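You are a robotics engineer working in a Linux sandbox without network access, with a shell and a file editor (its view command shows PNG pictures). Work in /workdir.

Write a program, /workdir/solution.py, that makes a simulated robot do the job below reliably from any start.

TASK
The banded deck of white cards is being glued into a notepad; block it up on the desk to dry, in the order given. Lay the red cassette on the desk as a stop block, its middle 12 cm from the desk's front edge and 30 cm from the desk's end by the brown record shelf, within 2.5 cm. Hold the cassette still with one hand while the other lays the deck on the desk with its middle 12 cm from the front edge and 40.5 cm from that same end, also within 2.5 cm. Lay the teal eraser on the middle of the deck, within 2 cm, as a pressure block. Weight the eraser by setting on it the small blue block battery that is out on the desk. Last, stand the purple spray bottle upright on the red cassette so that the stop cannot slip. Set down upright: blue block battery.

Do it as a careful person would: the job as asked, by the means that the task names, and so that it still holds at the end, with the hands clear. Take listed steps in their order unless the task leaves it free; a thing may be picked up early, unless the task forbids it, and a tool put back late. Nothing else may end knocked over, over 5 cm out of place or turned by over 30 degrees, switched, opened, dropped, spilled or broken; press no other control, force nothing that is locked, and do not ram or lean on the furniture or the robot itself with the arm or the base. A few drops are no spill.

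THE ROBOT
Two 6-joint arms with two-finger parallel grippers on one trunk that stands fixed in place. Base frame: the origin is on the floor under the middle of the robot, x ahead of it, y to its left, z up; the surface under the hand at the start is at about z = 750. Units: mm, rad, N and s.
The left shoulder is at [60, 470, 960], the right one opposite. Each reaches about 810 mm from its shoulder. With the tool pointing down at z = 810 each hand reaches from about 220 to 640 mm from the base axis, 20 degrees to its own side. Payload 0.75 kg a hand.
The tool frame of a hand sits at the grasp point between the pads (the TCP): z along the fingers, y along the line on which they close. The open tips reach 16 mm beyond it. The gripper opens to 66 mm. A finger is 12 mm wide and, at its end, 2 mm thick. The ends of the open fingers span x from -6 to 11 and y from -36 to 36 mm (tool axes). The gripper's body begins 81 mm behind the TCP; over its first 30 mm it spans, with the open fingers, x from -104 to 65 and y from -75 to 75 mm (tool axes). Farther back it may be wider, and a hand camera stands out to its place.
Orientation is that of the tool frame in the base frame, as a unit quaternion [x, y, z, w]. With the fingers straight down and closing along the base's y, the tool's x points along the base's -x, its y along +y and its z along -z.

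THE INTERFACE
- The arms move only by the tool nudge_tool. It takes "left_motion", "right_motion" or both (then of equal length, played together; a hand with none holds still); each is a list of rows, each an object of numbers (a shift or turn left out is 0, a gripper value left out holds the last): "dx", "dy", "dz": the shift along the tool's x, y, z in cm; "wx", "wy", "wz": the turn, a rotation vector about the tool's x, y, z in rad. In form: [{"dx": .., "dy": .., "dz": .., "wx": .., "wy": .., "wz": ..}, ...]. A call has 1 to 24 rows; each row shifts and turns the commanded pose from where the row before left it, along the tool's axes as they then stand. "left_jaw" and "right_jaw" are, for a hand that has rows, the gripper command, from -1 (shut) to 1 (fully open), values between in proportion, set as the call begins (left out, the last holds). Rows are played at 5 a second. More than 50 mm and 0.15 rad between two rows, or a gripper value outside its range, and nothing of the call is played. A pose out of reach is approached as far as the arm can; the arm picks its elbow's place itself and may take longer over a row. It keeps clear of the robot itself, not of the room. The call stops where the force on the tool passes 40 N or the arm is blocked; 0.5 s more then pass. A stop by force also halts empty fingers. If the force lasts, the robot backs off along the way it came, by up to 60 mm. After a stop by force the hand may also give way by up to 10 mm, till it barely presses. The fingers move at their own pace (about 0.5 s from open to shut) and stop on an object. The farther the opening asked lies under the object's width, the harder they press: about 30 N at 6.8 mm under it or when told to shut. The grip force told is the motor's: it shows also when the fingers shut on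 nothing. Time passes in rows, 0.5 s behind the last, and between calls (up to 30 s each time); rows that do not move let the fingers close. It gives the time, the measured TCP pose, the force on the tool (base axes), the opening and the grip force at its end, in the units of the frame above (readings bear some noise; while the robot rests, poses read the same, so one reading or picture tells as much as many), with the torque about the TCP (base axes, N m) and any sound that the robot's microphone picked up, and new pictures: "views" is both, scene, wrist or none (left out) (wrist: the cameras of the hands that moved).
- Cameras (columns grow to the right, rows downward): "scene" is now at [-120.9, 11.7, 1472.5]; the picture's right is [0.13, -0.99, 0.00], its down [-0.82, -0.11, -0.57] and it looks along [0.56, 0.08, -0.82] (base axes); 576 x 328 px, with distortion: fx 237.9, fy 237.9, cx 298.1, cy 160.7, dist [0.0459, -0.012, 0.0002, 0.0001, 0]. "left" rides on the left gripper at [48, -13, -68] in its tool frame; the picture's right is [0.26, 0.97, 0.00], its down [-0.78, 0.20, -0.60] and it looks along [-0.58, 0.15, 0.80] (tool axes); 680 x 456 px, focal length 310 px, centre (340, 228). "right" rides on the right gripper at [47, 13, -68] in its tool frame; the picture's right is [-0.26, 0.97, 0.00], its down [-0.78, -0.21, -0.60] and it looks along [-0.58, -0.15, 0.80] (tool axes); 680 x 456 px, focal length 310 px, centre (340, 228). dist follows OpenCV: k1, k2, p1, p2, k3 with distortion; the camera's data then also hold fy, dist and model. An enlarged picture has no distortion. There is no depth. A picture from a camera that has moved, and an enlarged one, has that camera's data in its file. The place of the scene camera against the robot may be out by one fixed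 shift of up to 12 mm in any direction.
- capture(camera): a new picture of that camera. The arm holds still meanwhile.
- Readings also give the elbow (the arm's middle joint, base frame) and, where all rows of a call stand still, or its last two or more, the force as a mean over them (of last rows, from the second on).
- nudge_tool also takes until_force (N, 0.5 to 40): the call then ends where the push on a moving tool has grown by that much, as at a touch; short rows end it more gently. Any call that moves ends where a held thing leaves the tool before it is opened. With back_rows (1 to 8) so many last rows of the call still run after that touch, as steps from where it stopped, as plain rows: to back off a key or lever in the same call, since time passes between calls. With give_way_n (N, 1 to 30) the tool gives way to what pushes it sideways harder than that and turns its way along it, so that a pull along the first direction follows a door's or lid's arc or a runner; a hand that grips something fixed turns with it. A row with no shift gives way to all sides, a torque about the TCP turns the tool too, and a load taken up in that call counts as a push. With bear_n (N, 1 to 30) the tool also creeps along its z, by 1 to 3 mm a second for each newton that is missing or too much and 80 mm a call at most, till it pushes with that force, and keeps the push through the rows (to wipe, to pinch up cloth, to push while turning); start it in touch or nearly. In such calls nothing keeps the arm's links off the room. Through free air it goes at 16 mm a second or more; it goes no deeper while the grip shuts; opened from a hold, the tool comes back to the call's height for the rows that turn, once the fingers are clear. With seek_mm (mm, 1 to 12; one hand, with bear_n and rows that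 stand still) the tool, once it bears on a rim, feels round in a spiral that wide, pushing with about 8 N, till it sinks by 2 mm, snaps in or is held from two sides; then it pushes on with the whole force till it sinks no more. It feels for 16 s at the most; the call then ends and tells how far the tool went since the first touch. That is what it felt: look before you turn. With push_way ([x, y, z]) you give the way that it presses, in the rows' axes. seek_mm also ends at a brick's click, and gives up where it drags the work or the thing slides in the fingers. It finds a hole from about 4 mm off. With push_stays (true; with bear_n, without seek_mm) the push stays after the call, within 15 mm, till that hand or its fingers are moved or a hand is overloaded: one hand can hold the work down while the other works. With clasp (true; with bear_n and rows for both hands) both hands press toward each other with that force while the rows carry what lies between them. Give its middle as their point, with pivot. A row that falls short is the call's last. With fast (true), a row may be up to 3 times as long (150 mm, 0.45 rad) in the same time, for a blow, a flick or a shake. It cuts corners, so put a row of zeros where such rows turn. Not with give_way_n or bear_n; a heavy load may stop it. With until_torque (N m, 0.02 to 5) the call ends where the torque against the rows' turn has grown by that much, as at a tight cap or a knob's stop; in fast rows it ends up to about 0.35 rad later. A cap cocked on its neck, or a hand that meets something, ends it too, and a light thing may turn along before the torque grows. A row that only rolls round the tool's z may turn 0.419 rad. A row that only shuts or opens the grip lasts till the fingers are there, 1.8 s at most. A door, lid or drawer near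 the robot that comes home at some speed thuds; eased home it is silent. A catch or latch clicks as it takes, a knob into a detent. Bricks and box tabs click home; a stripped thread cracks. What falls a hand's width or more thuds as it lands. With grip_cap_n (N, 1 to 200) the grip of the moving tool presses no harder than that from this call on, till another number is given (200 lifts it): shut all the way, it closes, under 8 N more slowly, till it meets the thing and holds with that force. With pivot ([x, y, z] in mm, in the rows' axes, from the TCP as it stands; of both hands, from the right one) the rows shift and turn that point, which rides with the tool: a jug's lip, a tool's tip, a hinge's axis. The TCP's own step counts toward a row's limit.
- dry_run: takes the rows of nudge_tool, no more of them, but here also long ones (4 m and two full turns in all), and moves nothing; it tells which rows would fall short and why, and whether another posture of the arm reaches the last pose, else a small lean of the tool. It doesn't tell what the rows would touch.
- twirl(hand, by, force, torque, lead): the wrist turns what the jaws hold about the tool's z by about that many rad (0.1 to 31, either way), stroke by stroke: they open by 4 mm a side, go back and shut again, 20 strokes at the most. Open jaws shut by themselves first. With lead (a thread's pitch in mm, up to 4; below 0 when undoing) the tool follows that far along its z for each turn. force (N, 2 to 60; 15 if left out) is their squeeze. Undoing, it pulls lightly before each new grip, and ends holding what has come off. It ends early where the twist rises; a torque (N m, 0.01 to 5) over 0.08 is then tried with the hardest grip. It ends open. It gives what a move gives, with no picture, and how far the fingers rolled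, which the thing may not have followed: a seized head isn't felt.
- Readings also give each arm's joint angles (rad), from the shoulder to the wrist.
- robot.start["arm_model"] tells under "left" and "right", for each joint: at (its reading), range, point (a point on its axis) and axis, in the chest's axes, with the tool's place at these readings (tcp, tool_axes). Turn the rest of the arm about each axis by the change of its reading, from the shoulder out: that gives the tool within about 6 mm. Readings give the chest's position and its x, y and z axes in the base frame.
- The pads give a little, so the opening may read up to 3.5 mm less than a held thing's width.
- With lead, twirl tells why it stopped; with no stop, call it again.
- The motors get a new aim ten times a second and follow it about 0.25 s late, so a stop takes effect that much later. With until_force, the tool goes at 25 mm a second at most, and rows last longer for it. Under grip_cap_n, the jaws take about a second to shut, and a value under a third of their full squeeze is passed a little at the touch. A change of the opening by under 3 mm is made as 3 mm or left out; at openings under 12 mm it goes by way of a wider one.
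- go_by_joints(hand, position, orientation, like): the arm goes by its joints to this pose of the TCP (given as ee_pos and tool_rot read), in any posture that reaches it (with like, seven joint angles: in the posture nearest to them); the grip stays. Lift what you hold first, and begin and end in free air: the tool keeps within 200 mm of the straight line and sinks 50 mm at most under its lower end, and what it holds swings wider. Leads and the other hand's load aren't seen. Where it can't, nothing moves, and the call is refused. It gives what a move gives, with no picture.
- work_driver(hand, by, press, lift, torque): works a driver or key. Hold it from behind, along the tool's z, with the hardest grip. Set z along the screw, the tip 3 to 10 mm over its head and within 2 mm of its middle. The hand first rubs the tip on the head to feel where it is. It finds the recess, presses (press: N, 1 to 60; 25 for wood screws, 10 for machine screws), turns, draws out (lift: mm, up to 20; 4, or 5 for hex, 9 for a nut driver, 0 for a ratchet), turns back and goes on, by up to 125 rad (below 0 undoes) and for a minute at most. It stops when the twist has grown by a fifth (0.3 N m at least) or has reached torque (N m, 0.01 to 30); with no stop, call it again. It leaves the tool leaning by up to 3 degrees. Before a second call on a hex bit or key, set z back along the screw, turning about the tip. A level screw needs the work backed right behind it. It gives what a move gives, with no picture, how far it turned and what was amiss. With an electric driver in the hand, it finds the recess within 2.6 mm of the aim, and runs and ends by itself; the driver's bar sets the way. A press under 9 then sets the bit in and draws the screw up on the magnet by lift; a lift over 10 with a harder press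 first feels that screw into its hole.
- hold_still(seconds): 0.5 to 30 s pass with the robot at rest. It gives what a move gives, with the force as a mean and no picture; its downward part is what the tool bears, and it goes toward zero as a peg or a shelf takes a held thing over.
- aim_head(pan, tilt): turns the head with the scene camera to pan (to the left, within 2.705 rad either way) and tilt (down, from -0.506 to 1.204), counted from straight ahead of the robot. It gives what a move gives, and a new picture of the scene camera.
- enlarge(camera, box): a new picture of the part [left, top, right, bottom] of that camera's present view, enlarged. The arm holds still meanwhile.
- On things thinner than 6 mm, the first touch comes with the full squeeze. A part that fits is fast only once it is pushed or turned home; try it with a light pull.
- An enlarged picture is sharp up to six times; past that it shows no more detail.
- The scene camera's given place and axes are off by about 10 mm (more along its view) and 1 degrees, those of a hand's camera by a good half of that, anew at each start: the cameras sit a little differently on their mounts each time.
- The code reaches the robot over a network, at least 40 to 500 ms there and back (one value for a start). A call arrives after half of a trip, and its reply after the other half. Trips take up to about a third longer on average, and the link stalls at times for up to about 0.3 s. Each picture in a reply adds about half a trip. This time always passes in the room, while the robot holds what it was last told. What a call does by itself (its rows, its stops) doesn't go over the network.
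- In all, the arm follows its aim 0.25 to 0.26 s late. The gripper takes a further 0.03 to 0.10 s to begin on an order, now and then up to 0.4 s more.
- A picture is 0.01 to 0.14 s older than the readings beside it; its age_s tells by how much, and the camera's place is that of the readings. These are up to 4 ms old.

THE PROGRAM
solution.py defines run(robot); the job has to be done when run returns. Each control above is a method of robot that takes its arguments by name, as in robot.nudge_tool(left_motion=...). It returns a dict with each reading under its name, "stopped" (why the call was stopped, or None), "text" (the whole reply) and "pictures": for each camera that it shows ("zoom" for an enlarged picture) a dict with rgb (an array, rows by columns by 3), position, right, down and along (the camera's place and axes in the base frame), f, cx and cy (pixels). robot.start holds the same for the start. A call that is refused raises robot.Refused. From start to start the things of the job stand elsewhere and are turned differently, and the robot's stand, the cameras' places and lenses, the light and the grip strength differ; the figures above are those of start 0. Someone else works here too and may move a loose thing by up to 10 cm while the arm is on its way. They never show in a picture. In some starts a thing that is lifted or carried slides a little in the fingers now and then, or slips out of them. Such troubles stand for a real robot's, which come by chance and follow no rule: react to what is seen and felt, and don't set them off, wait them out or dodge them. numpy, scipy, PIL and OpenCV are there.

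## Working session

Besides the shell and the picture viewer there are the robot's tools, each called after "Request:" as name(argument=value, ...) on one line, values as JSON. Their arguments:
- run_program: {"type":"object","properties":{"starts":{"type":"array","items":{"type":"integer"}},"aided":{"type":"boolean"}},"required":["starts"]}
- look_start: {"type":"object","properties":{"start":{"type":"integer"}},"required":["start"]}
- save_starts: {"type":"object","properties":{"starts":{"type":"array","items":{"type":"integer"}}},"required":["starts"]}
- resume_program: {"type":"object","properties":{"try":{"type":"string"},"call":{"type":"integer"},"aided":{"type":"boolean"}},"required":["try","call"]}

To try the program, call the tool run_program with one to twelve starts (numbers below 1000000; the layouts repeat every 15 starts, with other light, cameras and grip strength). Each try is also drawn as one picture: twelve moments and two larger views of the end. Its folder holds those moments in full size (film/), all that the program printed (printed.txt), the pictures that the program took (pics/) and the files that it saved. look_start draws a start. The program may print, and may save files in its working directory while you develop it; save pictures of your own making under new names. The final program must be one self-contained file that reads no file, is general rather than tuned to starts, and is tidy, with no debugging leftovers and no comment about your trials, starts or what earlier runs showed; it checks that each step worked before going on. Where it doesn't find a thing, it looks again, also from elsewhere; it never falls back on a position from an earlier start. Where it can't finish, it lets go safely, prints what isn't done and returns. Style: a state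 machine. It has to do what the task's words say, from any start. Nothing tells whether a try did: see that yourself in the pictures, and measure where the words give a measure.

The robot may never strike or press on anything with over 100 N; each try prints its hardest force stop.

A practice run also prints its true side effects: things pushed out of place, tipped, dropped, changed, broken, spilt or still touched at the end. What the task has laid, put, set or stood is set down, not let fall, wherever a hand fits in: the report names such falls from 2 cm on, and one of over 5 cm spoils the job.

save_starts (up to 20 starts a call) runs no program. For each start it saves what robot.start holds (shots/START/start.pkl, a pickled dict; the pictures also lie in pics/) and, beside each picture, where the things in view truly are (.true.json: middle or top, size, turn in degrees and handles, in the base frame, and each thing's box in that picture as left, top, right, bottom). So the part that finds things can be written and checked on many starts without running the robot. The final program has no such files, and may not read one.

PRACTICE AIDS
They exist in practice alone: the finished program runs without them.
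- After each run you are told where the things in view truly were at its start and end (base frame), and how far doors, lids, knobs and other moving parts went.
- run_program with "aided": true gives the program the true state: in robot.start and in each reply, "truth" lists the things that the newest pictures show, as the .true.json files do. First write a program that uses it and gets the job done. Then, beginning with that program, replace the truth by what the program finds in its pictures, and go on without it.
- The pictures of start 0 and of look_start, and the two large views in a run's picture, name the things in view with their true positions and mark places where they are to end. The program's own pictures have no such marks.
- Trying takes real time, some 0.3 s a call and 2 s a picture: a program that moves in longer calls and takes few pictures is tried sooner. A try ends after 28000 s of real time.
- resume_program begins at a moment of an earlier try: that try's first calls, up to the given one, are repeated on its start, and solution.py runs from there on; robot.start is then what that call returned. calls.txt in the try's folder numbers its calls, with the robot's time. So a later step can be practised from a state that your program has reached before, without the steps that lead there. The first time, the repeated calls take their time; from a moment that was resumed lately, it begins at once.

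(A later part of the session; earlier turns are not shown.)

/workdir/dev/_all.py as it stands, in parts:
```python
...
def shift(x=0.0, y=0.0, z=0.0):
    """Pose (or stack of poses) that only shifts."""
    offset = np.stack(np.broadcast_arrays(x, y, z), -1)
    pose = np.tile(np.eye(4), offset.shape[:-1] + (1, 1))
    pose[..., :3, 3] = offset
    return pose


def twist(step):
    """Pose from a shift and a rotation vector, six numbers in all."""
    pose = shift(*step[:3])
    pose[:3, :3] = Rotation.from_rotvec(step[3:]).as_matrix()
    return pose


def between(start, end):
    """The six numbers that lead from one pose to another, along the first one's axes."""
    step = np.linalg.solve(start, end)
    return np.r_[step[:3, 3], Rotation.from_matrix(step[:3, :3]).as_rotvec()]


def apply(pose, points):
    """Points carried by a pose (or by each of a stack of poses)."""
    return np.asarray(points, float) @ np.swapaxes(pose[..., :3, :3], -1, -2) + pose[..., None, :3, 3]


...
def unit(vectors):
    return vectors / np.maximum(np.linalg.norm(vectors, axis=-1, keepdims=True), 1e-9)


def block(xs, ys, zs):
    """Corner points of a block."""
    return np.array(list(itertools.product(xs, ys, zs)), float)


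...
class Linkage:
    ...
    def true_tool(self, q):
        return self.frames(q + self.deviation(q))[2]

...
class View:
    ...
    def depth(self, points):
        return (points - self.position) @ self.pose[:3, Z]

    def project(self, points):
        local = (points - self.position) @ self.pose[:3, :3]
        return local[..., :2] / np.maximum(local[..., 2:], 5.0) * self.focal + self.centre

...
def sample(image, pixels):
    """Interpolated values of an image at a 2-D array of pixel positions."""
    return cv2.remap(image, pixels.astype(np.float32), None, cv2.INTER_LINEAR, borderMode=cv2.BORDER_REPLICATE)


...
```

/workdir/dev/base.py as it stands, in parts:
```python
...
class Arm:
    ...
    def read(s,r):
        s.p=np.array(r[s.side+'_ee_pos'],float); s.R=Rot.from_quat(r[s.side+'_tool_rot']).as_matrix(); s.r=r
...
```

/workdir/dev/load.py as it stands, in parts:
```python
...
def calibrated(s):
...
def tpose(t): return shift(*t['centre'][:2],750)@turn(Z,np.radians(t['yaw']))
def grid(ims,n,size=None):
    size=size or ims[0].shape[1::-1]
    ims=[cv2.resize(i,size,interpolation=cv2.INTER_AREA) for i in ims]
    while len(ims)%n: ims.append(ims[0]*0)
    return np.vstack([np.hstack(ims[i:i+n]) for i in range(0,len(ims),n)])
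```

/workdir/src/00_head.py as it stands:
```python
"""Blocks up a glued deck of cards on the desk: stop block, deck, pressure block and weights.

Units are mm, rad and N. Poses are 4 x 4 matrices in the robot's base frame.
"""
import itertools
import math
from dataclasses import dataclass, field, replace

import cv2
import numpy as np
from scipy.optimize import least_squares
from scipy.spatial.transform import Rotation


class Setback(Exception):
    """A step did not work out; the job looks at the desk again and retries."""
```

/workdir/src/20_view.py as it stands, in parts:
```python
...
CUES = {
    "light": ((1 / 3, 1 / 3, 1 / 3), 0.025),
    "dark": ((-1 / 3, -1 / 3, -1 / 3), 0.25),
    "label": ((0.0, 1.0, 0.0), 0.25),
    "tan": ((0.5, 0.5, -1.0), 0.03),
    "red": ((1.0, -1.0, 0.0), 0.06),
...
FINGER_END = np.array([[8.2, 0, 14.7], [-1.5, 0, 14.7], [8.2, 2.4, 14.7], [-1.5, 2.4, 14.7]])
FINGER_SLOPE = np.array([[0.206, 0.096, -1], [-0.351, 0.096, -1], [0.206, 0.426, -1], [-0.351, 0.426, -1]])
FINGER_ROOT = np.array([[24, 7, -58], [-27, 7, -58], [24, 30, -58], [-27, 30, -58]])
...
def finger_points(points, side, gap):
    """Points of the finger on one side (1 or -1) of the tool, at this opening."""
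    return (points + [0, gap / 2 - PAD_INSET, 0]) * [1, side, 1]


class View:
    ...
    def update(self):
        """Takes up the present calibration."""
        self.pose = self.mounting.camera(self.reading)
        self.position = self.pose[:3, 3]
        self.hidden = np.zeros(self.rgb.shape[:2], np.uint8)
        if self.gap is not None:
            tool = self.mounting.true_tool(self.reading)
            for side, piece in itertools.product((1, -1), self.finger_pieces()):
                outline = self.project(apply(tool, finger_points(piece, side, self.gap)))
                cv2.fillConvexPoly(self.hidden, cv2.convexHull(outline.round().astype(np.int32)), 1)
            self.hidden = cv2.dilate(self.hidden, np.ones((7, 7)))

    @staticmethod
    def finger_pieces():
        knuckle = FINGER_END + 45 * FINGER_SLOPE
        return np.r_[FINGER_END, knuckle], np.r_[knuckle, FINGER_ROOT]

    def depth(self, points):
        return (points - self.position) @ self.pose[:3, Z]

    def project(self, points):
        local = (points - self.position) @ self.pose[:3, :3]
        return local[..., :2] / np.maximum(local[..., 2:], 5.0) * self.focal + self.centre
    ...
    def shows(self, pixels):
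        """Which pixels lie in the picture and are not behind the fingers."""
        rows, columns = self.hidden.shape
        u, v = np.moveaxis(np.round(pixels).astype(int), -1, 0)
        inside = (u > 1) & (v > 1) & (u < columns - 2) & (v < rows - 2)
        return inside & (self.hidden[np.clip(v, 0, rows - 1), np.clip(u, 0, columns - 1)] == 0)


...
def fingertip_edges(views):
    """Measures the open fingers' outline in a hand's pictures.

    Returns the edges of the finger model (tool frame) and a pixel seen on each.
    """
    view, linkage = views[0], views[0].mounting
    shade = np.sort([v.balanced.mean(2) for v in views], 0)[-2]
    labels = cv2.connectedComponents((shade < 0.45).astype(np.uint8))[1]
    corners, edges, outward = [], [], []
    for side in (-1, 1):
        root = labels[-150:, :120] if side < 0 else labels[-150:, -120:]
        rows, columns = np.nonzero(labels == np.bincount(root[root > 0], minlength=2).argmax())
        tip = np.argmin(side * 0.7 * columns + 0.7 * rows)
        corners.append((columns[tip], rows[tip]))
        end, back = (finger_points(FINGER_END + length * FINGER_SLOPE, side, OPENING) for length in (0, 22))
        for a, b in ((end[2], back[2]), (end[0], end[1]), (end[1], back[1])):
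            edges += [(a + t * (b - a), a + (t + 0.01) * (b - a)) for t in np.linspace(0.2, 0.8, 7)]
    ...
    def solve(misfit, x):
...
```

View /workdir/start0/pics/000_scene.png

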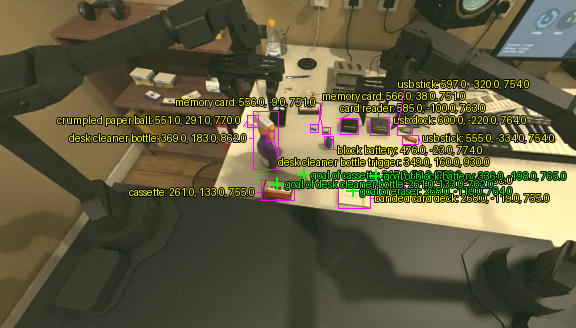

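```bash
cd /workdir && cat > /tmp/a.py <<'E'
exec(open('/workdir/dev/load.py').read())
K,V,T=calibrated(3)
for i,v in enumerate(V): print(i,v.c,v.tag,v.position.round(0),v.pose[:3,2].round(2),v.rgb.shape, round(v.focal))
for k,t in T.items(): print(k,t)
import json
print(json.load(open(glob.glob('/workdir/shots/3/*scene*.true.json')[0] if glob.glob('/workdir/shots/3/*scene*.true.json') else glob.glob('/workdir/shots/3/pics/*scene*.true.json')[0])).__repr__()[:1500])
E
python3 /tmp/a.py
```

```text
0 right start [ 342. -132. 1051.] [ 0.56 -0.2  -0.8 ] (456, 680, 3) 310
1 left start [ 283.  150. 1118.] [ 0.53  0.12 -0.84] (456, 680, 3) 310
2 zoom zoom [-135.    2. 1472.] [ 0.6 -0.  -0.8] (326, 576, 3) 750
3 left v cassette [248. 159. 855.] [ 0.86  0.01 -0.5 ] (456, 680, 3) 310
4 left v cassette [266. 212. 882.] [ 0.59 -0.5  -0.63] (456, 680, 3) 310
5 left v desk cleaner bottle [ 413.  259. 1163.] [ 0.17 -0.4  -0.9 ] (456, 680, 3) 310
6 left v cassette [209.  97. 928.] [ 0.69  0.4  -0.6 ] (456, 680, 3) 310
7 left v block battery [409.  -4. 903.] [ 0.55  0.56 -0.62] (456, 680, 3) 310
8 left v cassette [331.  93. 958.] [-0.06  0.51 -0.86] (456, 680, 3) 310
9 left v cassette [317. 160. 856.] [ 0.17 -0.5  -0.85] (456, 680, 3) 310
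10 left v desk cleaner bottle [ 438.  345. 1052.] [ 0.05 -0.8  -0.6 ] (456, 680, 3) 310
11 left v cassette [316. 167. 938.] [ 0.12 -0.41 -0.9 ] (456, 680, 3) 310
12 left v block battery [442.  71. 909.] [ 0.51 -0.28 -0.81] (456, 680, 3) 310
13 left v cassette [ 244.  209. 1007.] [ 0.52 -0.33 -0.78] (456, 680, 3) 310
14 left v cassette [ 326.  166. 1004.] [-0.09 -0.39 -0.92] (456, 680, 3) 310
15 left v desk cleaner bottle [ 393.  334. 1109.] [ 0.28 -0.65 -0.71] (456, 680, 3) 310
16 left v cassette [168. 161. 981.] [ 0.77  0.03 -0.63] (456, 680, 3) 310
17 left v block battery [ 448.  170. 1009.] [ 0.24 -0.68 -0.7 ] (456, 680, 3) 310
18 left v cassette [293. 144. 967.] [ 0.45 -0.04 -0.89] (456, 680, 3) 310
19 left v cassette [314. 154. 982.] [ 0.1  -0.35 -0.93] (456, 680, 3) 310
20 left v desk cleaner bottle [ 404.  270. 1138.] [ 0.24 -0.42 -0.88] (456, 680, 3) 310
21 left v cassette [331.  82. 862.] [-0.06  0.76 -0.64] (456, 680, 3) 310
22 left v block battery [455. 113. 962.] [ 0.22 -0.57 -0.79] (456, 680, 3) 310
23 right v banded card deck [ 251. -319.  957.] [ 0.4   0.58 -0.71] (456, 680, 3) 310
24 right v eraser [ 493. -164.  920.] [-0.04 -0.22 -0.97] (456, 680, 3) 310
25 right v block battery [370.  39. 879.] [ 0.89  0.08 -0.46] (456, 680, 3) 310
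26 right v banded card deck [ 174. -202.  976.] [ 0.7  -0.15 -0.7 ] (456, 680, 3) 310
27 right v banded card deck [ 325. -304.  944.] [-0.05  0.67 -0.74] (456, 680, 3) 310
28 right v eraser [ 393. -235.  855.] [ 0.7   0.55 -0.46] (456, 680, 3) 310
29 right v block battery [394.  -7. 890.] [ 0.72  0.44 -0.53] (456, 680, 3) 310
30 right v banded card deck [ 290. -214.  974.] [ 0.06  0.26 -0.96] (456, 680, 3) 310
31 right v banded card deck [ 107. -176.  987.] [ 0.78 -0.27 -0.56] (456, 680, 3) 310
32 right v eraser [ 360. -228.  911.] [ 0.75  0.32 -0.57] (456, 680, 3) 310
33 right v block battery [268.  75. 988.] [ 0.84 -0.2  -0.5 ] (456, 680, 3) 310
34 right v banded card deck [ 313. -200.  982.] [ 0.02 -0.3  -0.95] (456, 680, 3) 310
35 right v banded card deck [ 158. -170.  914.] [ 0.79 -0.32 -0.53] (456, 680, 3) 310
36 right v eraser [ 399. -133.  876.] [ 0.69 -0.31 -0.65] (456, 680, 3) 310
37 right v block battery [412. -43. 886.] [ 0.57  0.68 -0.47] (456, 680, 3) 310
38 right v banded card deck [ 298. -198.  980.] [ 0.29 -0.03 -0.96] (456, 680, 3) 310
39 right v banded card deck [ 262. -157.  865.] [ 0.48 -0.55 -0.68] (456, 680, 3) 310
40 right v eraser [ 487. -114. 1022.] [-0.19 -0.39 -0.9 ] (456, 680, 3) 310
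41 right v block battery [ 456. -118.  933.] [ 0.22  0.86 -0.46] (456, 680, 3) 310
42 right v banded card deck [ 286. -189.  988.] [ 0.18  0.15 -0.97] (456, 680, 3) 310
cassette {'name': 'cassette', 'centre': [332.0, 147.0, 755.0], 'size': [100.0, 64.0, 10.0], 'yaw': -90.0, 'tilt': 0, 'foot_top_z': [750.0, 759.0]}
banded card deck {'name': 'banded card deck', 'centre': [304.0, -210.0, 755.0], 'size': [100.0, 58.0, 11.0], 'yaw': -90.0, 'tilt': 0, 'foot_top_z': [750.0, 761.0]}
eraser {'name': 'eraser', 'centre': [474.0, -163.0, 756.0], 'size': [62.0, 22.0, 12.0], 'yaw': -90.0, 'tilt': 0, 'foot_top_z': [750.0, 762.0]}
block battery {'name': 'block battery', 'centre': [478.0, 57.0, 774.0], 'size': [26.0, 18.0, 48.0], 'yaw': 88.0, 'tilt': 0, 'foot_top_z': [750.0, 798.0]}
desk cleaner bottle {'name': 'desk cleaner bottle', 'centre': [433.0, 228.0, 862.0], 'size': [99.0, 52.0, 225.0], 'yaw': -49.0, 'tilt': 0, 'foot_top_z': [750.0, 975.0]}
desk cleaner bottle trigger {'name': 'desk cleaner bottle trigger', 'centre': [413.0, 251.0, 930.0], 'handles': [[409.0, 256.0, 925.0]], 'moves': 'turns', 'axis': [-0.75, -0.66, 0.0], 'pivot': [416.0, 248.0, 953.0], 'now': -0.0, 'shut_open': [0.0, 20.0]}
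card reader {'name': 'card reader', 'centre': [635.0, -100.0, 763.0], 'size': [66.0, 60.0, 26.0], 'yaw': -90.0, 'tilt': 0, 'foot_top_z': [750.0, 776.0]}
memory card {'name': 'memory card', 'centre': [606.0, -9.0, 751.0], 'size': [24.0, 2.0, 32.0], 'yaw': -80.0, 'tilt': 90, 'foot_top_z': [750.0, 752.0]}
usb dock {'name': 'usb dock', 'centre': [650.0, -220.0, 764.0], 'size': [70.0, 70.0, 28.0], 'yaw': -90.0, 'tilt': 0, 'foot_top_z': [750.0, 778.0]}
usb stick {'name': 'usb stick', 'centre': [605.0, -334.0, 754.0], 'size': [19.0, 9.0, 54.0], 'yaw': -20.0, 'tilt': 90, 'foot_top_z': [750.0, 759.0]}
reader cord {'name': 'reader cord', 'centre': [683.0, -167.0, 754.0], 'corners': [[710.0, -167.0, 752.0], [645.0, -134.0, 758.0], [643.0, -141.0, 758.0], [697.0, -200.0, 758.0]], 'top_z': 758.0}
microphone receiver {'name': 'microphone receiver', 'centre': [619.0, -430.0, 754.0], 'size': [19.0, 9.0, 54.0], 'yaw': -5.0, 'tilt': 90, 'foot_top_z': [750.0, 759.0]}
{'time_s': 0.0, 'things': [{'name': 'cassette', 'centre': [332.0, 147.0, 755.0], 'size': [100.0, 64.0, 10.0], 'yaw': -90.0, 'tilt': 0, 'foot_top_z': [750.0, 759.0], 'box': [244, 174, 277, 192]}, {'name': 'desk front', 'top': [395.0, -700.0, 750.0], 'size': [1960.0, 260.0], 'yaw': -90.0}, {'name': 'banded card deck', 'centre': [304.0, -210.0, 755.0], 'size': [100.0, 58.0, 11.0], 'yaw': -90.0, 'tilt': 0, 'foot_top_z': [750.0, 761.0], 'box': [355, 186, 390, 206]}, {'name': 'eraser', 'centre': [474.0, -163.0, 756.0], 'size': [62.0, 22.0, 12.0], 'yaw': -90.0, 'tilt': 0, 'foot_top_z': [750.0, 762.0], 'box': [343, 149, 362, 157]}, {'name': 'block battery', 'centre': [478.0, 57.0, 774.0], 'size': [26.0, 18.0, 48.0], 'yaw': 88.0, 'tilt': 0, 'foot_top_z': [750.0, 798.0], 'box': [288, 141, 295, 153]}, {'name': 'desk cleaner bottle', 'centre':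 [433.0, 228.0, 862.0], 'size': [99.0, 52.0, 225.0], 'yaw': -49.0, 'tilt': 0, 'foot_top_z': [750.0, 975.0], 'box': [213, 105, 255, 165]}, {'name': 'desk cleaner bottle trigger', 'centre': [413.0, 251.0, 930.0], 'handles': [[409.0, 256.0, 925.0]], 'moves': 'turns', 'axis': [-0.75, -0.66, 0.0], 'pivot': [416.0, 248.0, 953.0], 'now': -0.0, 'shut_open': [0.0, 20.0], 'box': [220, 122, 226, 133]}, {'name': 'card reader', 'centre': [635.0, -100.0, 763.0], 'size': [66.0, 60.0, 26.0], 'yaw': -90.0, 'tilt': 0, 'foot_top_z': [750.0, 776.0], 'box': [325, 113, 343, 127]}, {'name': 'memory card', 'centre': [606.0, -9.0, 751.0], 'size': [24.0, 2.0, 32.0], 'yaw': -
```

```bash
cd /workdir && cat > /tmp/a.py <<'E'
exec(open('/workdir/dev/load.py').read())
ims=[]
for s in (3,13,1,4):
    K,V,T=calibrated(s); t=T['desk cleaner bottle']; P=tpose(t)
    pts=apply(P,block((-50,50),(-26,26),(0,225)))
    for i,v in enumerate(V):
        px=v.project(pts); 
        if v.c!='zoom' and (v.depth(pts)>20).all():
            ok=((px>-20)&(px<[700,476])).all(1).mean()
            if ok>=.75: 
                print(s,i,v.tag,ok,apply(np.linalg.inv(P),v.position[None]).round(0), np.ptp(px,axis=0).round())
                lo=np.maximum(px.min(0)-15,0).astype(int); hi=(px.max(0)+15).astype(int)
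                c=v.rgb[lo[1]:hi[1],lo[0]:hi[0]]; k=300/max(c.shape[:2]); c=cv2.resize(c,None,fx=k,fy=k); o=np.zeros((301,301,3),np.uint8); o[:c.shape[0],:c.shape[1]]=c
                cv2.putText(o,f'{s}:{i}',(3,15),0,.5,(255,255,0),1); ims.append(o)
print(len(ims))
cv2.imwrite('view/w.png',grid(ims[:24],6)[...,::-1])
E
rm -f view/w.png; python3 /tmp/a.py
```

```text
3 1 start 1.0 [[ -40. -165.  368.]] [168. 214.]
3 5 v desk cleaner bottle 1.0 [[-36.   6. 413.]] [135. 193.]
3 10 v desk cleaner bottle 0.875 [[-85.  81. 302.]] [234. 348.]
3 15 v desk cleaner bottle 1.0 [[-107.   39.  359.]] [137. 256.]
3 16 v cassette 0.75 [[-123. -244.  231.]] [168. 293.]
3 20 v desk cleaner bottle 1.0 [[-51.   6. 388.]] [126. 198.]
3 41 v block battery 1.0 [[ 276. -209.  183.]] [172. 248.]
13 1 start 1.0 [[116.  36. 340.]] [155. 265.]
13 5 v desk cleaner bottle 1.0 [[ -72. -211.  320.]] [161. 241.]
13 10 v desk cleaner bottle 1.0 [[171.  -5. 286.]] [155. 309.]
13 15 v desk cleaner bottle 1.0 [[ 22. -65. 391.]] [196. 184.]
13 20 v desk cleaner bottle 1.0 [[104. -42. 346.]] [137. 247.]
13 25 v block battery 1.0 [[ 82. 366. 231.]] [120. 212.]
13 29 v block battery 0.875 [[216. 253. 183.]] [263. 301.]
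13 33 v block battery 0.75 [[118. 290. 147.]] [196. 310.]
1 1 start 1.0 [[133. 231. 367.]] [151. 193.]
1 5 v desk cleaner bottle 0.875 [[140.  43. 306.]] [165. 322.]
1 10 v desk cleaner bottle 1.0 [[ 76. 119. 294.]] [228. 290.]
1 15 v desk cleaner bottle 1.0 [[149.  84. 328.]] [161. 269.]
1 20 v desk cleaner bottle 0.75 [[137. -69. 247.]] [214. 429.]
1 25 v block battery 0.875 [[-221.  211.  156.]] [182. 306.]
1 33 v block battery 1.0 [[-210.  270.  199.]] [180. 246.]
1 37 v block battery 0.75 [[-63. 268. 216.]] [343. 322.]
1 41 v block battery 1.0 [[-297.  246.  218.]] [116. 202.]
4 1 start 1.0 [[-58.  61. 335.]] [261. 276.]
4 5 v desk cleaner bottle 1.0 [[ -42. -157.  340.]] [170. 223.]
4 6 v cassette 0.75 [[-133.   18.  297.]] [479. 263.]
4 9 v cassette 1.0 [[-306.   -7.  223.]] [ 83. 253.]
4 10 v desk cleaner bottle 1.0 [[ 23. 122. 422.]] [142. 147.]
4 11 v cassette 1.0 [[-308.  -30.  189.]] [ 98. 271.]
4 15 v desk cleaner bottle 1.0 [[-204.   33.  331.]] [ 91. 251.]
4 16 v cassette 0.75 [[-153. -153.  209.]] [404. 375.]
4 19 v cassette 0.75 [[-172.  -60.  276.]] [346. 375.]
4 20 v desk cleaner bottle 1.0 [[-156.   -1.  333.]] [108. 266.]
4 21 v cassette 0.875 [[-155.   85.  289.]] [330. 315.]
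4 37 v block battery 0.875 [[ -51. -411.  185.]] [115. 219.]
36
```

View /workdir/view/w.png

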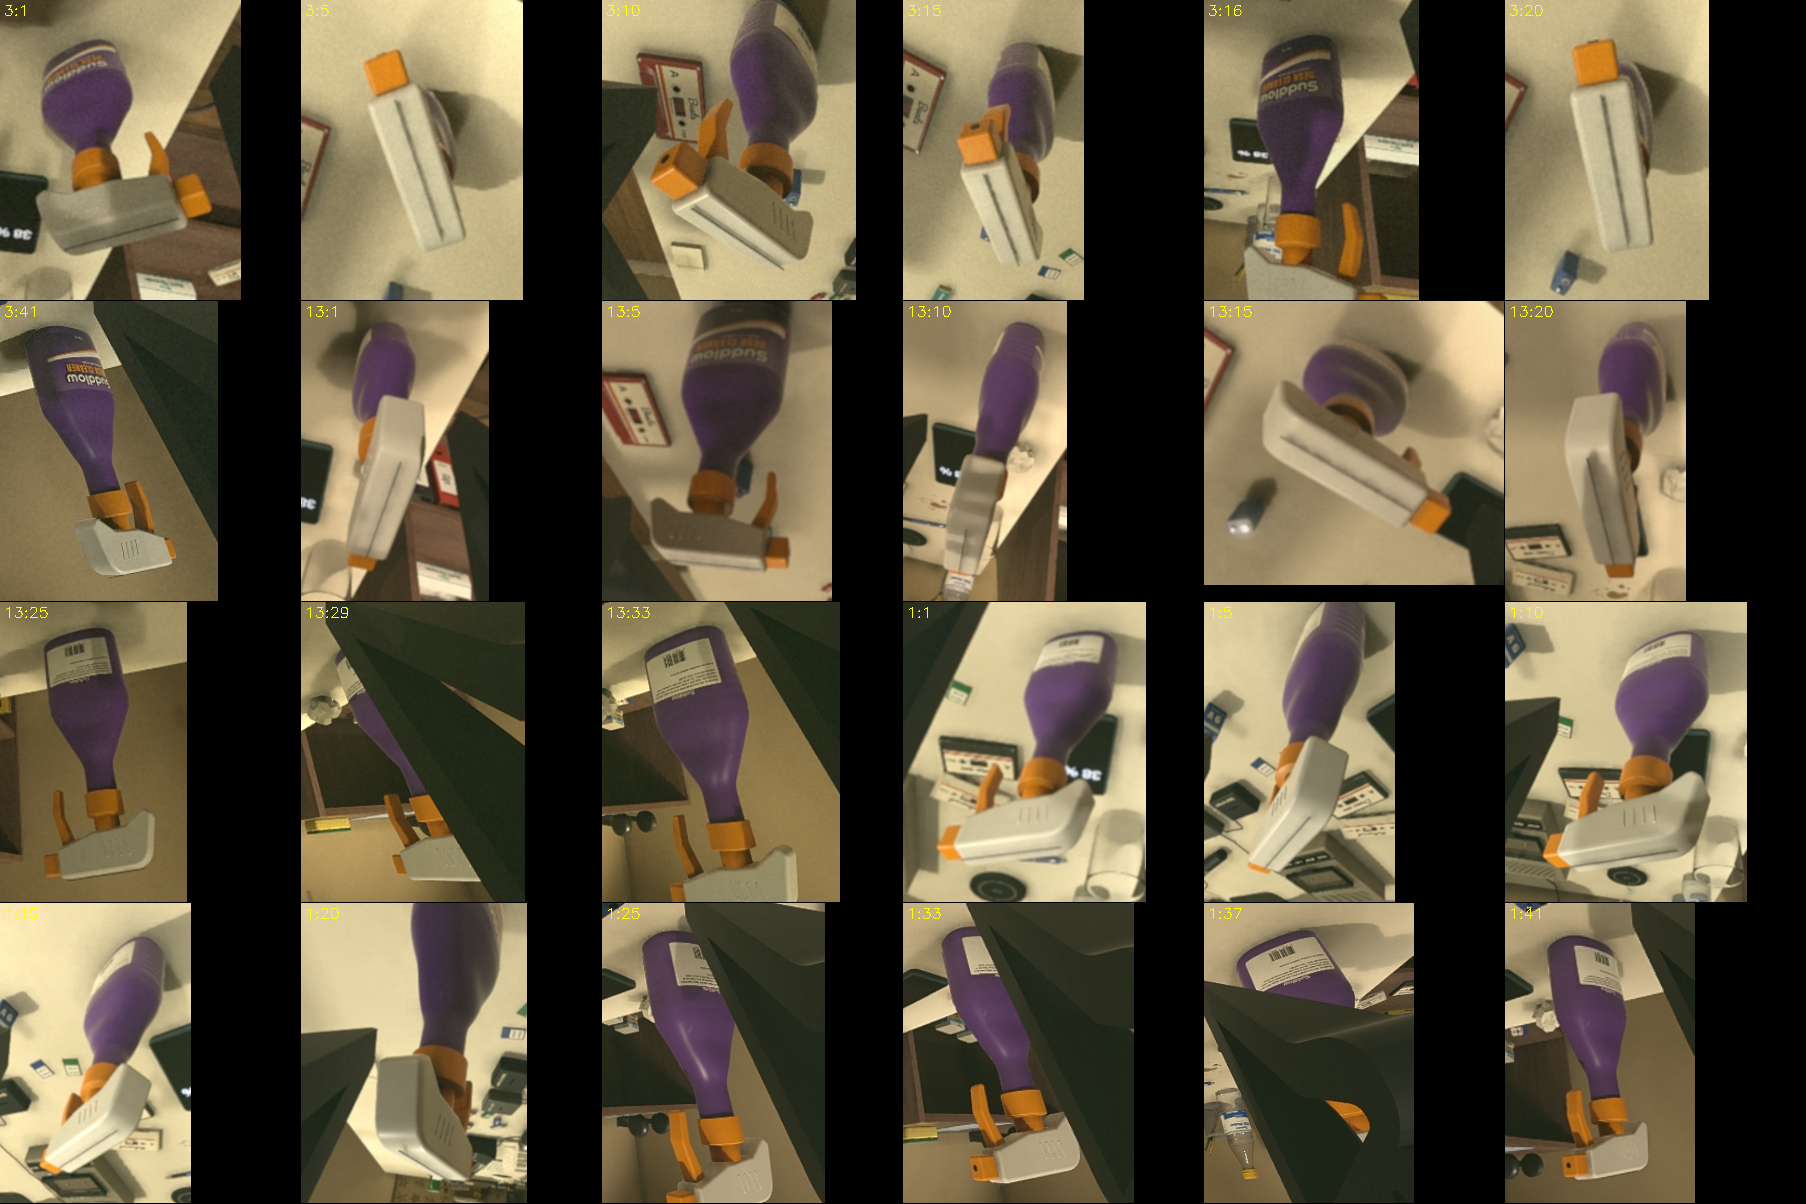

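```bash
cd /workdir && cat > /tmp/a.py <<'E'
exec(open('/workdir/dev/load.py').read())
C={s:calibrated(s) for s in (3,13,1,4)}
def rect(s,i,plane,k=3):
    K,V,T=C[s]; P=tpose(T['desk cleaner bottle']); v=V[i]
    a=np.arange(-60,60,1/k); b=np.arange(235,-5,-1/k)
    A,B=np.meshgrid(a,b)
    if plane=='xz': pts=np.stack([A,A*0,B],-1)
    elif plane=='yz': pts=np.stack([A*0+12,A,B],-1)
    else: pts=np.stack([B-115,A,A*0+plane],-1)
    im=sample(v.rgb,v.project(apply(P,pts))).copy()
    im=np.clip(im.astype(float)*1.25,0,255).astype(np.uint8)
    for x in range(-60,61,10): im[::3,min(int((x+60)*k),im.shape[1]-1)]=(0,255,0) if x==0 else (0,160,255)
    for z in range(0,231,10):
        im[int((235-z)*k),::3]=(0,160,255)
        if z%20==0: cv2.putText(im,str(z if isinstance(plane,str) else z-115),(0,int((235-z)*k)),0,.4,(255,255,0),1)
    return im
ims=[rect(13,25,'xz'),rect(13,33,'xz'),rect(4,37,'xz'),rect(4,9,'yz'),rect(3,20,223)]
cv2.imwrite('view/w.png',np.hstack(ims)[...,::-1])
E
rm -f view/w.png; python3 /tmp/a.py
```

```text
(no output)
```

View /workdir/view/w.png

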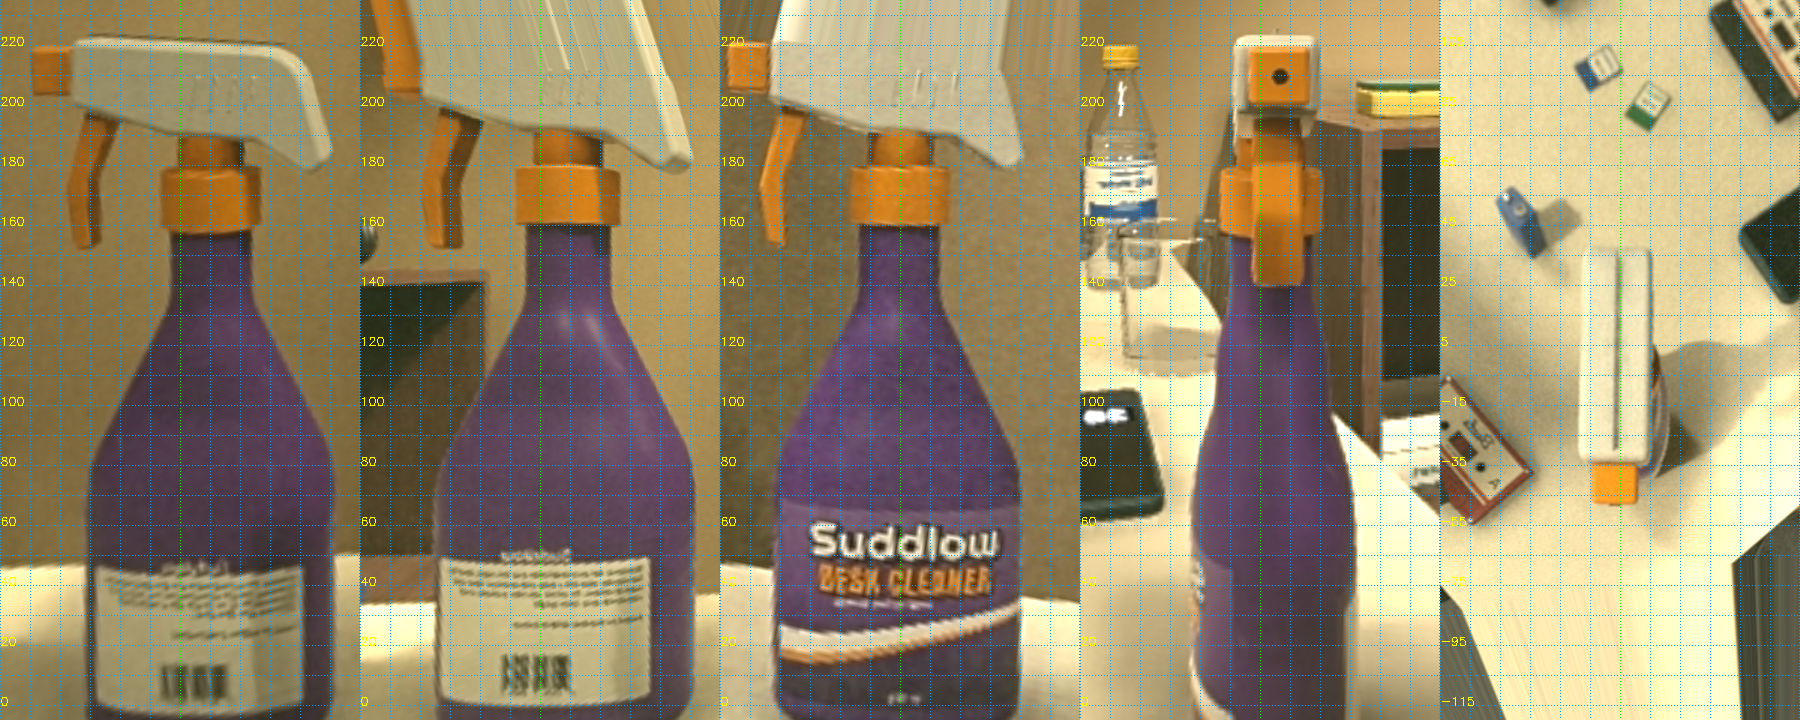

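```bash
cd /workdir
python3 - <<'E'
import re
p='/workdir/src/00_head.py'; s=open(p).read()
s=s.replace("from scipy.spatial.transform import Rotation","from scipy.spatial import ConvexHull\nfrom scipy.spatial.transform import Rotation")
s=s.replace("import itertools","import copy\nimport itertools")
open(p,'w').write(s)
p='/workdir/src/20_view.py'; s=open(p).read()
s=s.replace("    corners, edges, outward = [], [], []","    corners, edges = [], []")
old=s[s.index("        self.hidden = np.zeros(self.rgb.shape[:2], np.uint8)"):s.index("    def depth(self")]
new='''        self.hidden = np.zeros(self.rgb.shape[:2], np.uint8)
        if self.gap is not None:
            tool, knuckle = self.mounting.true_tool(self.reading), FINGER_END + 45 * FINGER_SLOPE
            self.hidden = self.without(apply(tool, finger_points(piece, side, self.gap)) for side in (1, -1)
                                       for piece in (np.r_[FINGER_END, knuckle], np.r_[knuckle, FINGER_ROOT])).hidden

    def without(self, bodies):
        """The same view with these convex bodies masked out."""
        view = copy.copy(self)
        view.hidden = self.hidden.copy()
        for body in bodies:
            if self.depth(body).max() > 10:
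                outline = cv2.convexHull(self.project(body).round().astype(np.int32))
                cv2.fillConvexPoly(view.hidden, outline, 1)
                cv2.polylines(view.hidden, [outline], True, 1, 7)
        return view

'''
s=s.replace(old,new)
s=s.replace('"""Which pixels lie in the picture and are not behind the fingers."""','"""Which pixels lie in the picture and are not masked out."""')
open(p,'w').write(s)
E
cat > src/30_things.py <<'E'
# ---------------------------------------------------------------- the things of the job


def plate(xs, ys, z):
    return block(xs, ys, (z - 0.1, z))


def rings(*sections):
    """Points on level ellipses, each given by its two half axes and its height."""
    angles = np.arange(24) * math.pi / 12
    return np.array([(a * math.cos(t), b * math.sin(t), z) for a, b, z in sections for t in angles])


def prism(profile, half_width):
    return np.array([(x, y, z) for x, z in profile for y in (-half_width, half_width)], float)


class Outline:
    """Spots along the edges of convex parts, each with the colour cue that its part shows."""

    def __init__(self, parts, spacing):
        spots = []
        for cue, corners in parts:
            hull = ConvexHull(corners)
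            normals = hull.equations[:, :3]
            for (face, k), other in np.ndenumerate(hull.neighbors):
                a, b = corners[np.delete(hull.simplices[face], k)]
                length = np.linalg.norm(b - a)
                if other > face and length > 1 and normals[face] @ normals[other] < 0.9999:
                    count = math.ceil(length / spacing)
                    spots += [(a + (b - a) * (i + 0.5) / count, (b - a) / length, normals[face], normals[other],
                               length / count, *CUES[cue]) for i in range(count)]
        self.points, self.tangents, *self.faces, self.lengths, self.cues, self.steps = map(np.array, zip(*spots))

    def contour(self, poses, view):
        """The spots on a part's contour, for a stack of poses.

        Returns for each the index of its pose and of its spot, its place and the way outward.
        """
        eye = apply(np.linalg.inv(poses), [view.position])[:, 0]
        first, second = (eye @ face.T > (self.points * face).sum(1) for face in self.faces)
        pose, spot = np.nonzero(first != second)
        outward = unit(np.cross(self.tangents[spot], eye[pose] - self.points[spot]))
        outward *= np.sign((outward * (self.faces[0] + self.faces[1])[spot]).sum(1, keepdims=True))
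        places = np.einsum("nij,nj->ni", poses[pose, :3, :3], self.points[spot]) + poses[pose, :3, 3]
        return pose, spot, places, np.einsum("nij,nj->ni", poses[pose, :3, :3], outward)

    def profiles(self, view, spot, places, outward, offsets):
        """Each spot's cue at offsets across the contour, in least steps, and whether the view shows it."""
        pixels = view.project(places[:, None] + offsets[..., None] * outward[:, None])
        colours = np.concatenate([sample(view.balanced, pixels[i:i + 30000]) for i in range(0, len(pixels), 30000)])
        return np.einsum("nkc,nc->nk", colours, self.cues[spot]) / self.steps[spot, None], view.shows(pixels)

    def support(self, poses, views, width):
        """For each pose: the share of its contour that the views bear out, and the share that they show."""
        borne, shown, whole = np.full((3, len(poses)), 1e-6) * [[0], [1], [2]]
        for view in views:
            pose, spot, places, outward = self.contour(poses, view)
            offsets = np.maximum(width, 1.8 * view.depth(places) / view.focal)[:, None] * [-1, 1]
            values, seen = self.profiles(view, spot, places, outward, offsets)
            lengths = self.lengths[spot] * seen.all(1)
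            borne += np.bincount(pose, lengths * np.clip(values[:, 0] - values[:, 1], -0.5, 1), len(poses))
            shown += np.bincount(pose, lengths, len(poses))
            whole += np.bincount(pose, self.lengths[spot], len(poses)) / len(views)
        return borne / (shown + 0.1 * whole), shown / whole

    def edges(self, pose, view, reach):
        """Looks across the contour for the true edges. Returns places, ways outward, offsets and their scatter."""
        _, spot, places, outward = self.contour(pose[None], view)
        pixel = np.maximum(view.depth(places), 20) / view.focal
        stride = np.maximum(reach / 14, 0.4 * pixel)
        values, seen = self.profiles(view, spot, places, outward, stride[:, None] * np.arange(-20, 21))
        drop = cv2.filter2D(values, -1, EDGE_KERNEL, borderType=cv2.BORDER_REPLICATE)
        clear = cv2.erode(seen.astype(np.uint8), np.ones((1, 7)))
        nearness = np.exp(-0.5 * (np.arange(-20, 21) / 12) ** 2)
        peaks = (drop >= np.roll(drop, 1, 1)) & (drop >= np.roll(drop, -1, 1))
        merit = np.sqrt(np.clip(drop, 0, 6)) * nearness * clear * peaks
        best, rows = 4 + merit[:, 4:-4].argmax(1), np.arange(len(spot))
        before, peak, after = (drop[rows, best + k] for k in (-1, 0, 1))
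        offsets = stride * (best - 20 + 0.5 * (before - after) / np.minimum(before - 2 * peak + after, -1e-6))
        good = (merit[rows, best] > 0) & (peak > 0.4)
        scatter = np.hypot(0.25, 0.6 * pixel) * np.sqrt(20 / self.lengths[spot] / np.clip(peak, 0.4, 1))
        return places[good], outward[good], offsets[good], scatter[good]

    def fit(self, pose, views, freedom, anchor=None, reaches=(12, 8, 5, 3, 2, 2)):
        """Moves a pose onto the edges seen. freedom: how far it may shift and turn along the anchor's axes."""
        anchor = shift(*pose[:3, 3]) if anchor is None else anchor
        within, step = np.linalg.solve(anchor, pose), np.zeros(6)
        for reach in reaches:
            found = [self.edges(pose, view, reach) for view in views]
            places, outward, offsets, scatter = (np.concatenate(column) for column in zip(*found))
            centre = (anchor @ twist(step))[:3, 3]
            slopes = np.c_[outward @ anchor[:3, :3], np.cross(places - centre, outward) @ anchor[:3, :3]]
            change = np.zeros(6)
            for _ in range(4):
                doubt = 1 + ((offsets - slopes @ change) / np.maximum(reach / 3, scatter / 2)) ** 2
                weighted = slopes.T / (scatter * doubt) ** 2
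                change = np.linalg.solve(weighted @ slopes + np.diag(freedom ** -2),
                                         weighted @ offsets - step / freedom ** 2)
            step += change
            pose = anchor @ twist(step) @ within
        return pose


EDGE_KERNEL = np.array([[0.05, 0.14, 0.26, 0.33, 0.22, 0, -0.22, -0.33, -0.26, -0.14, -0.05]])
RESTING = np.array([60, 60, 1.0, 0.002, 0.002, 1.0])
GRIPPED = np.array([10, 1.0, 10, 0.02, 0.25, 0.02])


class Thing:
    """A thing's looks and build, in its own frame: the origin under its middle, x along its length."""

    def __init__(self, name, size, parts, mark, spacing=6):
        self.name, self.size = name, np.array(size, float)
        self.outline = Outline(parts, spacing)
        self.mark = mark


CASSETTE = Thing("cassette", (100, 64, 9.5),
                 [("red", block((-50, 50), (-32, 32), (0, 9))), ("label", plate((-44, 44), (-16.5, 24.5), 9))],
                 ("red", [(0, 0, 9)], 30))
DECK = Thing("deck", (100, 58, 11),
             [("light", plate((-50, 50), (-29, 29), 11)), ("tan", block((24, 36), (-29, 29), (0, 11)))],
             ("tan", [(30, 0, 11)], 7))
ERASER = Thing("eraser", (62, 22, 12),
               [("teal", block((-30.5, 7.5), (-11, 11), (0, 12))), ("light", plate((7.5, 29), (-10.5, 10.5), 11.5))],
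               ("teal", [(-11.5, 0, 10)], 10), 4)
BATTERY = Thing("battery", (26, 18, 48), [("blue", block((-13, 13), (-8.5, 8.5), (0, 45)))],
                ("blue", [(0, 0, 12), (0, 0, 36)], 9), 4)
BOTTLE = Thing("bottle", (80, 52, 222),
               [("purple", rings((39, 25, 0), (40, 26, 75), (37, 24.5, 88), (13.5, 13.5, 135))),
                ("orange", rings((16.5, 16.5, 159), (16.5, 16.5, 178))),
                ("orange", block((-59, -45.5), (-8, 8), (204, 219))),
                ("orange", prism([(-45, 153), (-37, 153), (-46.5, 172), (-41, 196), (-31, 196)], 7.5))],
               ("purple", [(0, 0, 30), (0, 0, 70), (0, 0, 110)], 20), 8)
THINGS = (CASSETTE, DECK, ERASER, BATTERY, BOTTLE)
E
cat > /tmp/a.py <<'E'
exec(open('/workdir/dev/load.py').read())
NAMES={'cassette':'cassette','deck':'banded card deck','eraser':'eraser','battery':'block battery','bottle':'desk cleaner bottle'}
for s in (3,13,1,4):
    K,V,T=calibrated(s)
    for th in THINGS:
        P=tpose(T[NAMES[th.name]])
        if th is BOTTLE: P=P@shift(9.5)
        vs=[v for v in V if th.outline.support(P[None],[v],1.5)[1][0]>.6]
        if s==4 and th is DECK: vs=vs[:3]
        t=time.time(); Q=th.outline.fit(P,vs,RESTING*[1,1,5,1,1,1]); dt=time.time()-t
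        sup=np.array([th.outline.support(Q[None],[v],1.5)[0][0] for v in vs])
        near=[v for v in vs if np.linalg.norm(v.position-P[:3,3])<(450 if th is BOTTLE else 260)]
        e=np.array([between(Q,th.outline.fit(Q,[v],RESTING*[1,1,10,1,1,1])) for v in near]).reshape(-1,6)
        print(s,th.name,len(vs),'%.2fs'%dt,(between(P,Q)*[1,1,1,57,57,57]).round(1)[[0,1,2,5]],'sup',np.percentile(sup,[0,25,50,100]).round(2),'single',len(near),(e.mean(0)*[1,1,1,57,57,57]).round(1)[[0,1,2,5]],(e.std(0)*[1,1,1,57,57,57]).round(1)[[0,1,2,5]])
E
python3 /tmp/a.py
```

```text
3 cassette 21 0.17s [3.1 3.3 2.7 0.3] sup [0.38 0.56 0.63 0.77] single 10 [-0.7 -0.6 -2.2  0.2] [1.5 3.8 3.6 0.4]
3 deck 17 0.12s [ 1.8  2.   2.4 -0.1] sup [0.51 0.61 0.72 0.9 ] single 9 [-0.1 -0.1 -0.5  0.1] [0.4 0.5 0.4 0.1]
3 eraser 23 0.13s [ 2.7  1.6  2.7 -0.7] sup [0.12 0.57 0.77 0.91] single 4 [-0.9  1.5 -2.1 -0.2] [1.  1.5 1.1 0.7]
3 battery 23 0.12s [-2.3 -1.8  2.2 -1.3] sup [0.29 0.79 0.86 0.91] single 7 [ 2.6 -2.8 -6.9  0.8] [3.7 2.  1.4 1.4]
3 bottle 9 0.09s [ 0.2 -1.9  6.5  0.6] sup [0.23 0.39 0.54 0.71] single 8 [ 0.9  1.2 -2.8 -2. ] [1.4 2.5 4.1 4.1]
13 cassette 9 0.06s [ 1.9  1.9 -0.   0.6] sup [0.59 0.59 0.63 0.81] single 3 [-6.6  1.2 -6.6  0.5] [6.1 1.9 4.7 0.9]
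13 deck 13 0.08s [ 0.3  1.  -1.1  0.4] sup [-0.07  0.73  0.76  0.91] single 9 [-0.   0.1 -0.1  0. ] [0.4 0.2 0.4 0.1]
13 eraser 24 0.13s [ 0.7  0.8 -2.1  0.2] sup [0.01 0.54 0.68 0.91] single 6 [ 1.3  2.3 -2.8 -0.5] [2.3 2.  1.9 0.5]
13 battery 20 0.10s [ 0.1  0.4 -0.4 -1.2] sup [0.54 0.8  0.85 0.91] single 6 [ 2.6 -1.1 -6.2  0.1] [2.1 2.1 1.5 8. ]
13 bottle 11 0.10s [ 1.   1.4  1.5 -0.2] sup [0.37 0.48 0.58 0.8 ] single 8 [-0.6 -1.  -0.7  0.1] [3.1 4.7 1.6 4.1]
1 cassette 19 0.14s [ 3.4  5.3 -0.8 -0.1] sup [0.26 0.59 0.65 0.86] single 12 [ 0.4 -0.8 -2.5  0.2] [2.2 1.7 2.3 0.2]
1 deck 17 0.12s [ 0.6  1.  -0.8 -0.2] sup [0.56 0.61 0.71 0.91] single 8 [ 0.2  0.1 -0.7  0. ] [0.6 0.3 0.5 0.1]
1 eraser 23 0.11s [ 2.3  0.8 -2.7 -0.6] sup [-0.02  0.68  0.77  0.91] single 8 [ 1.6  4.1 -4.5 -0.6] [5.1 3.3 2.2 0.9]
1 battery 26 0.12s [-1.8  2.1 -1.5  8.2] sup [0.19 0.79 0.84 0.9 ] single 5 [ -6.4  -0.3  -8.7 -11.4] [0.3 5.  0.7 3.6]
1 bottle 12 0.11s [-4.4 -0.3  1.6  0.3] sup [0.34 0.58 0.7  0.84] single 10 [ 0.4 -0.9 -0.8  2.7] [3.2 2.8 1.6 4.4]
4 cassette 19 0.09s [-2.5 -3.7 -1.3 -0. ] sup [0.08 0.65 0.71 0.8 ] single 5 [ 0.2  0.8 -2.4 -0. ] [1.5 1.2 0.9 0. ]
4 deck 3 0.01s [-1.3 -8.2 -0.4 -0. ] sup [0.5  0.69 0.87 0.87] single 0 [nan nan nan nan] [nan nan nan nan]
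4 eraser 18 0.06s [ 0.6 -7.9 -3.7 -0.4] sup [0.32 0.51 0.61 0.91] single 5 [ 0.1  0.6 -1.  -0.3] [0.2 1.2 1.  0.5]
4 battery 21 0.10s [ 2.3 -6.9 -3.3 -1.5] sup [0.53 0.8  0.84 0.91] single 6 [-0.8 -1.  -5.   5.5] [3.  3.4 3.2 4.5]
4 bottle 10 0.09s [-6.4  2.9  1.3 -0.3] sup [0.43 0.54 0.65 0.79] single 8 [ 1.1 -0.4 -3.1 -0.5] [1.5 1.  2.6 2.1]/tmp/a.py:14: RuntimeWarning: Mean of empty slice.
  print(s,th.name,len(vs),'%.2fs'%dt,(between(P,Q)*[1,1,1,57,57,57]).round(1)[[0,1,2,5]],'sup',np.percentile(sup,[0,25,50,100]).round(2),'single',len(near),(e.mean(0)*[1,1,1,57,57,57]).round(1)[[0,1,2,5]],(e.std(0)*[1,1,1,57,57,57]).round(1)[[0,1,2,5]])
numpy/_core/_methods.py:136: RuntimeWarning: invalid value encountered in divide
  ret = um.true_divide(
numpy/_core/_methods.py:222: RuntimeWarning: Degrees of freedom <= 0 for slice
  ret = _var(a, axis=axis, dtype=dtype, out=out, ddof=ddof,
numpy/_core/_methods.py:180: RuntimeWarning: invalid value encountered in divide
  arrmean = um.true_divide(arrmean, div, out=arrmean,
numpy/_core/_methods.py:211: RuntimeWarning: invalid value encountered in divide
  ret = um.true_divide(
```

```bash
cd /workdir && cat >> dev/load.py <<'E'
NAMES={'cassette':'cassette','deck':'banded card deck','eraser':'eraser','battery':'block battery','bottle':'desk cleaner bottle'}
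def overlay(v,th,P,size=400,found=True):
    _,spot,pl,out=th.outline.contour(P[None],v); px=v.project(pl)
    c=(px.min(0)+px.max(0))/2; k=size/(np.ptp(px,axis=0).max()*1.3+10)
    M=np.array([[k,0,size/2-k*c[0]],[0,k,size/2-k*c[1]]])
    im=cv2.warpAffine(np.clip(v.balanced*210,0,255).astype(np.uint8),M,(size,size),flags=cv2.INTER_CUBIC)
    for p in px: cv2.circle(im,tuple(np.round(((p-c)*k+size/2)*8).astype(int)),10,(0,255,0),-1,cv2.LINE_AA,3)
    if found:
        pl,out,off,sc=th.outline.edges(P,v,3)
        for p in v.project(pl+out*off[:,None]): cv2.circle(im,tuple(np.round(((p-c)*k+size/2)*8).astype(int)),8,(255,0,255),-1,cv2.LINE_AA,3)
    return im
E
cat > /tmp/a.py <<'E'
exec(open('/workdir/dev/load.py').read())
ims=[]
C={s:calibrated(s) for s in (3,13,1)}
for th in (CASSETTE,ERASER,BATTERY):
  for s in (3,1):
    K,V,T=C[s]
    P=tpose(T[NAMES[th.name]])
    vs=[v for v in V if th.outline.support(P[None],[v],1.5)[1][0]>.7]
    Q=th.outline.fit(P,vs,RESTING*[1,1,5,1,1,1])
    vs.sort(key=lambda v:np.linalg.norm(v.position-P[:3,3]))
    for v in vs[:2]: ims.append(overlay(v,th,Q))
cv2.imwrite('view/w.png',grid(ims,4)[...,::-1])
E
rm -f view/w.png; python3 /tmp/a.py
```

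```text
(no output)
```

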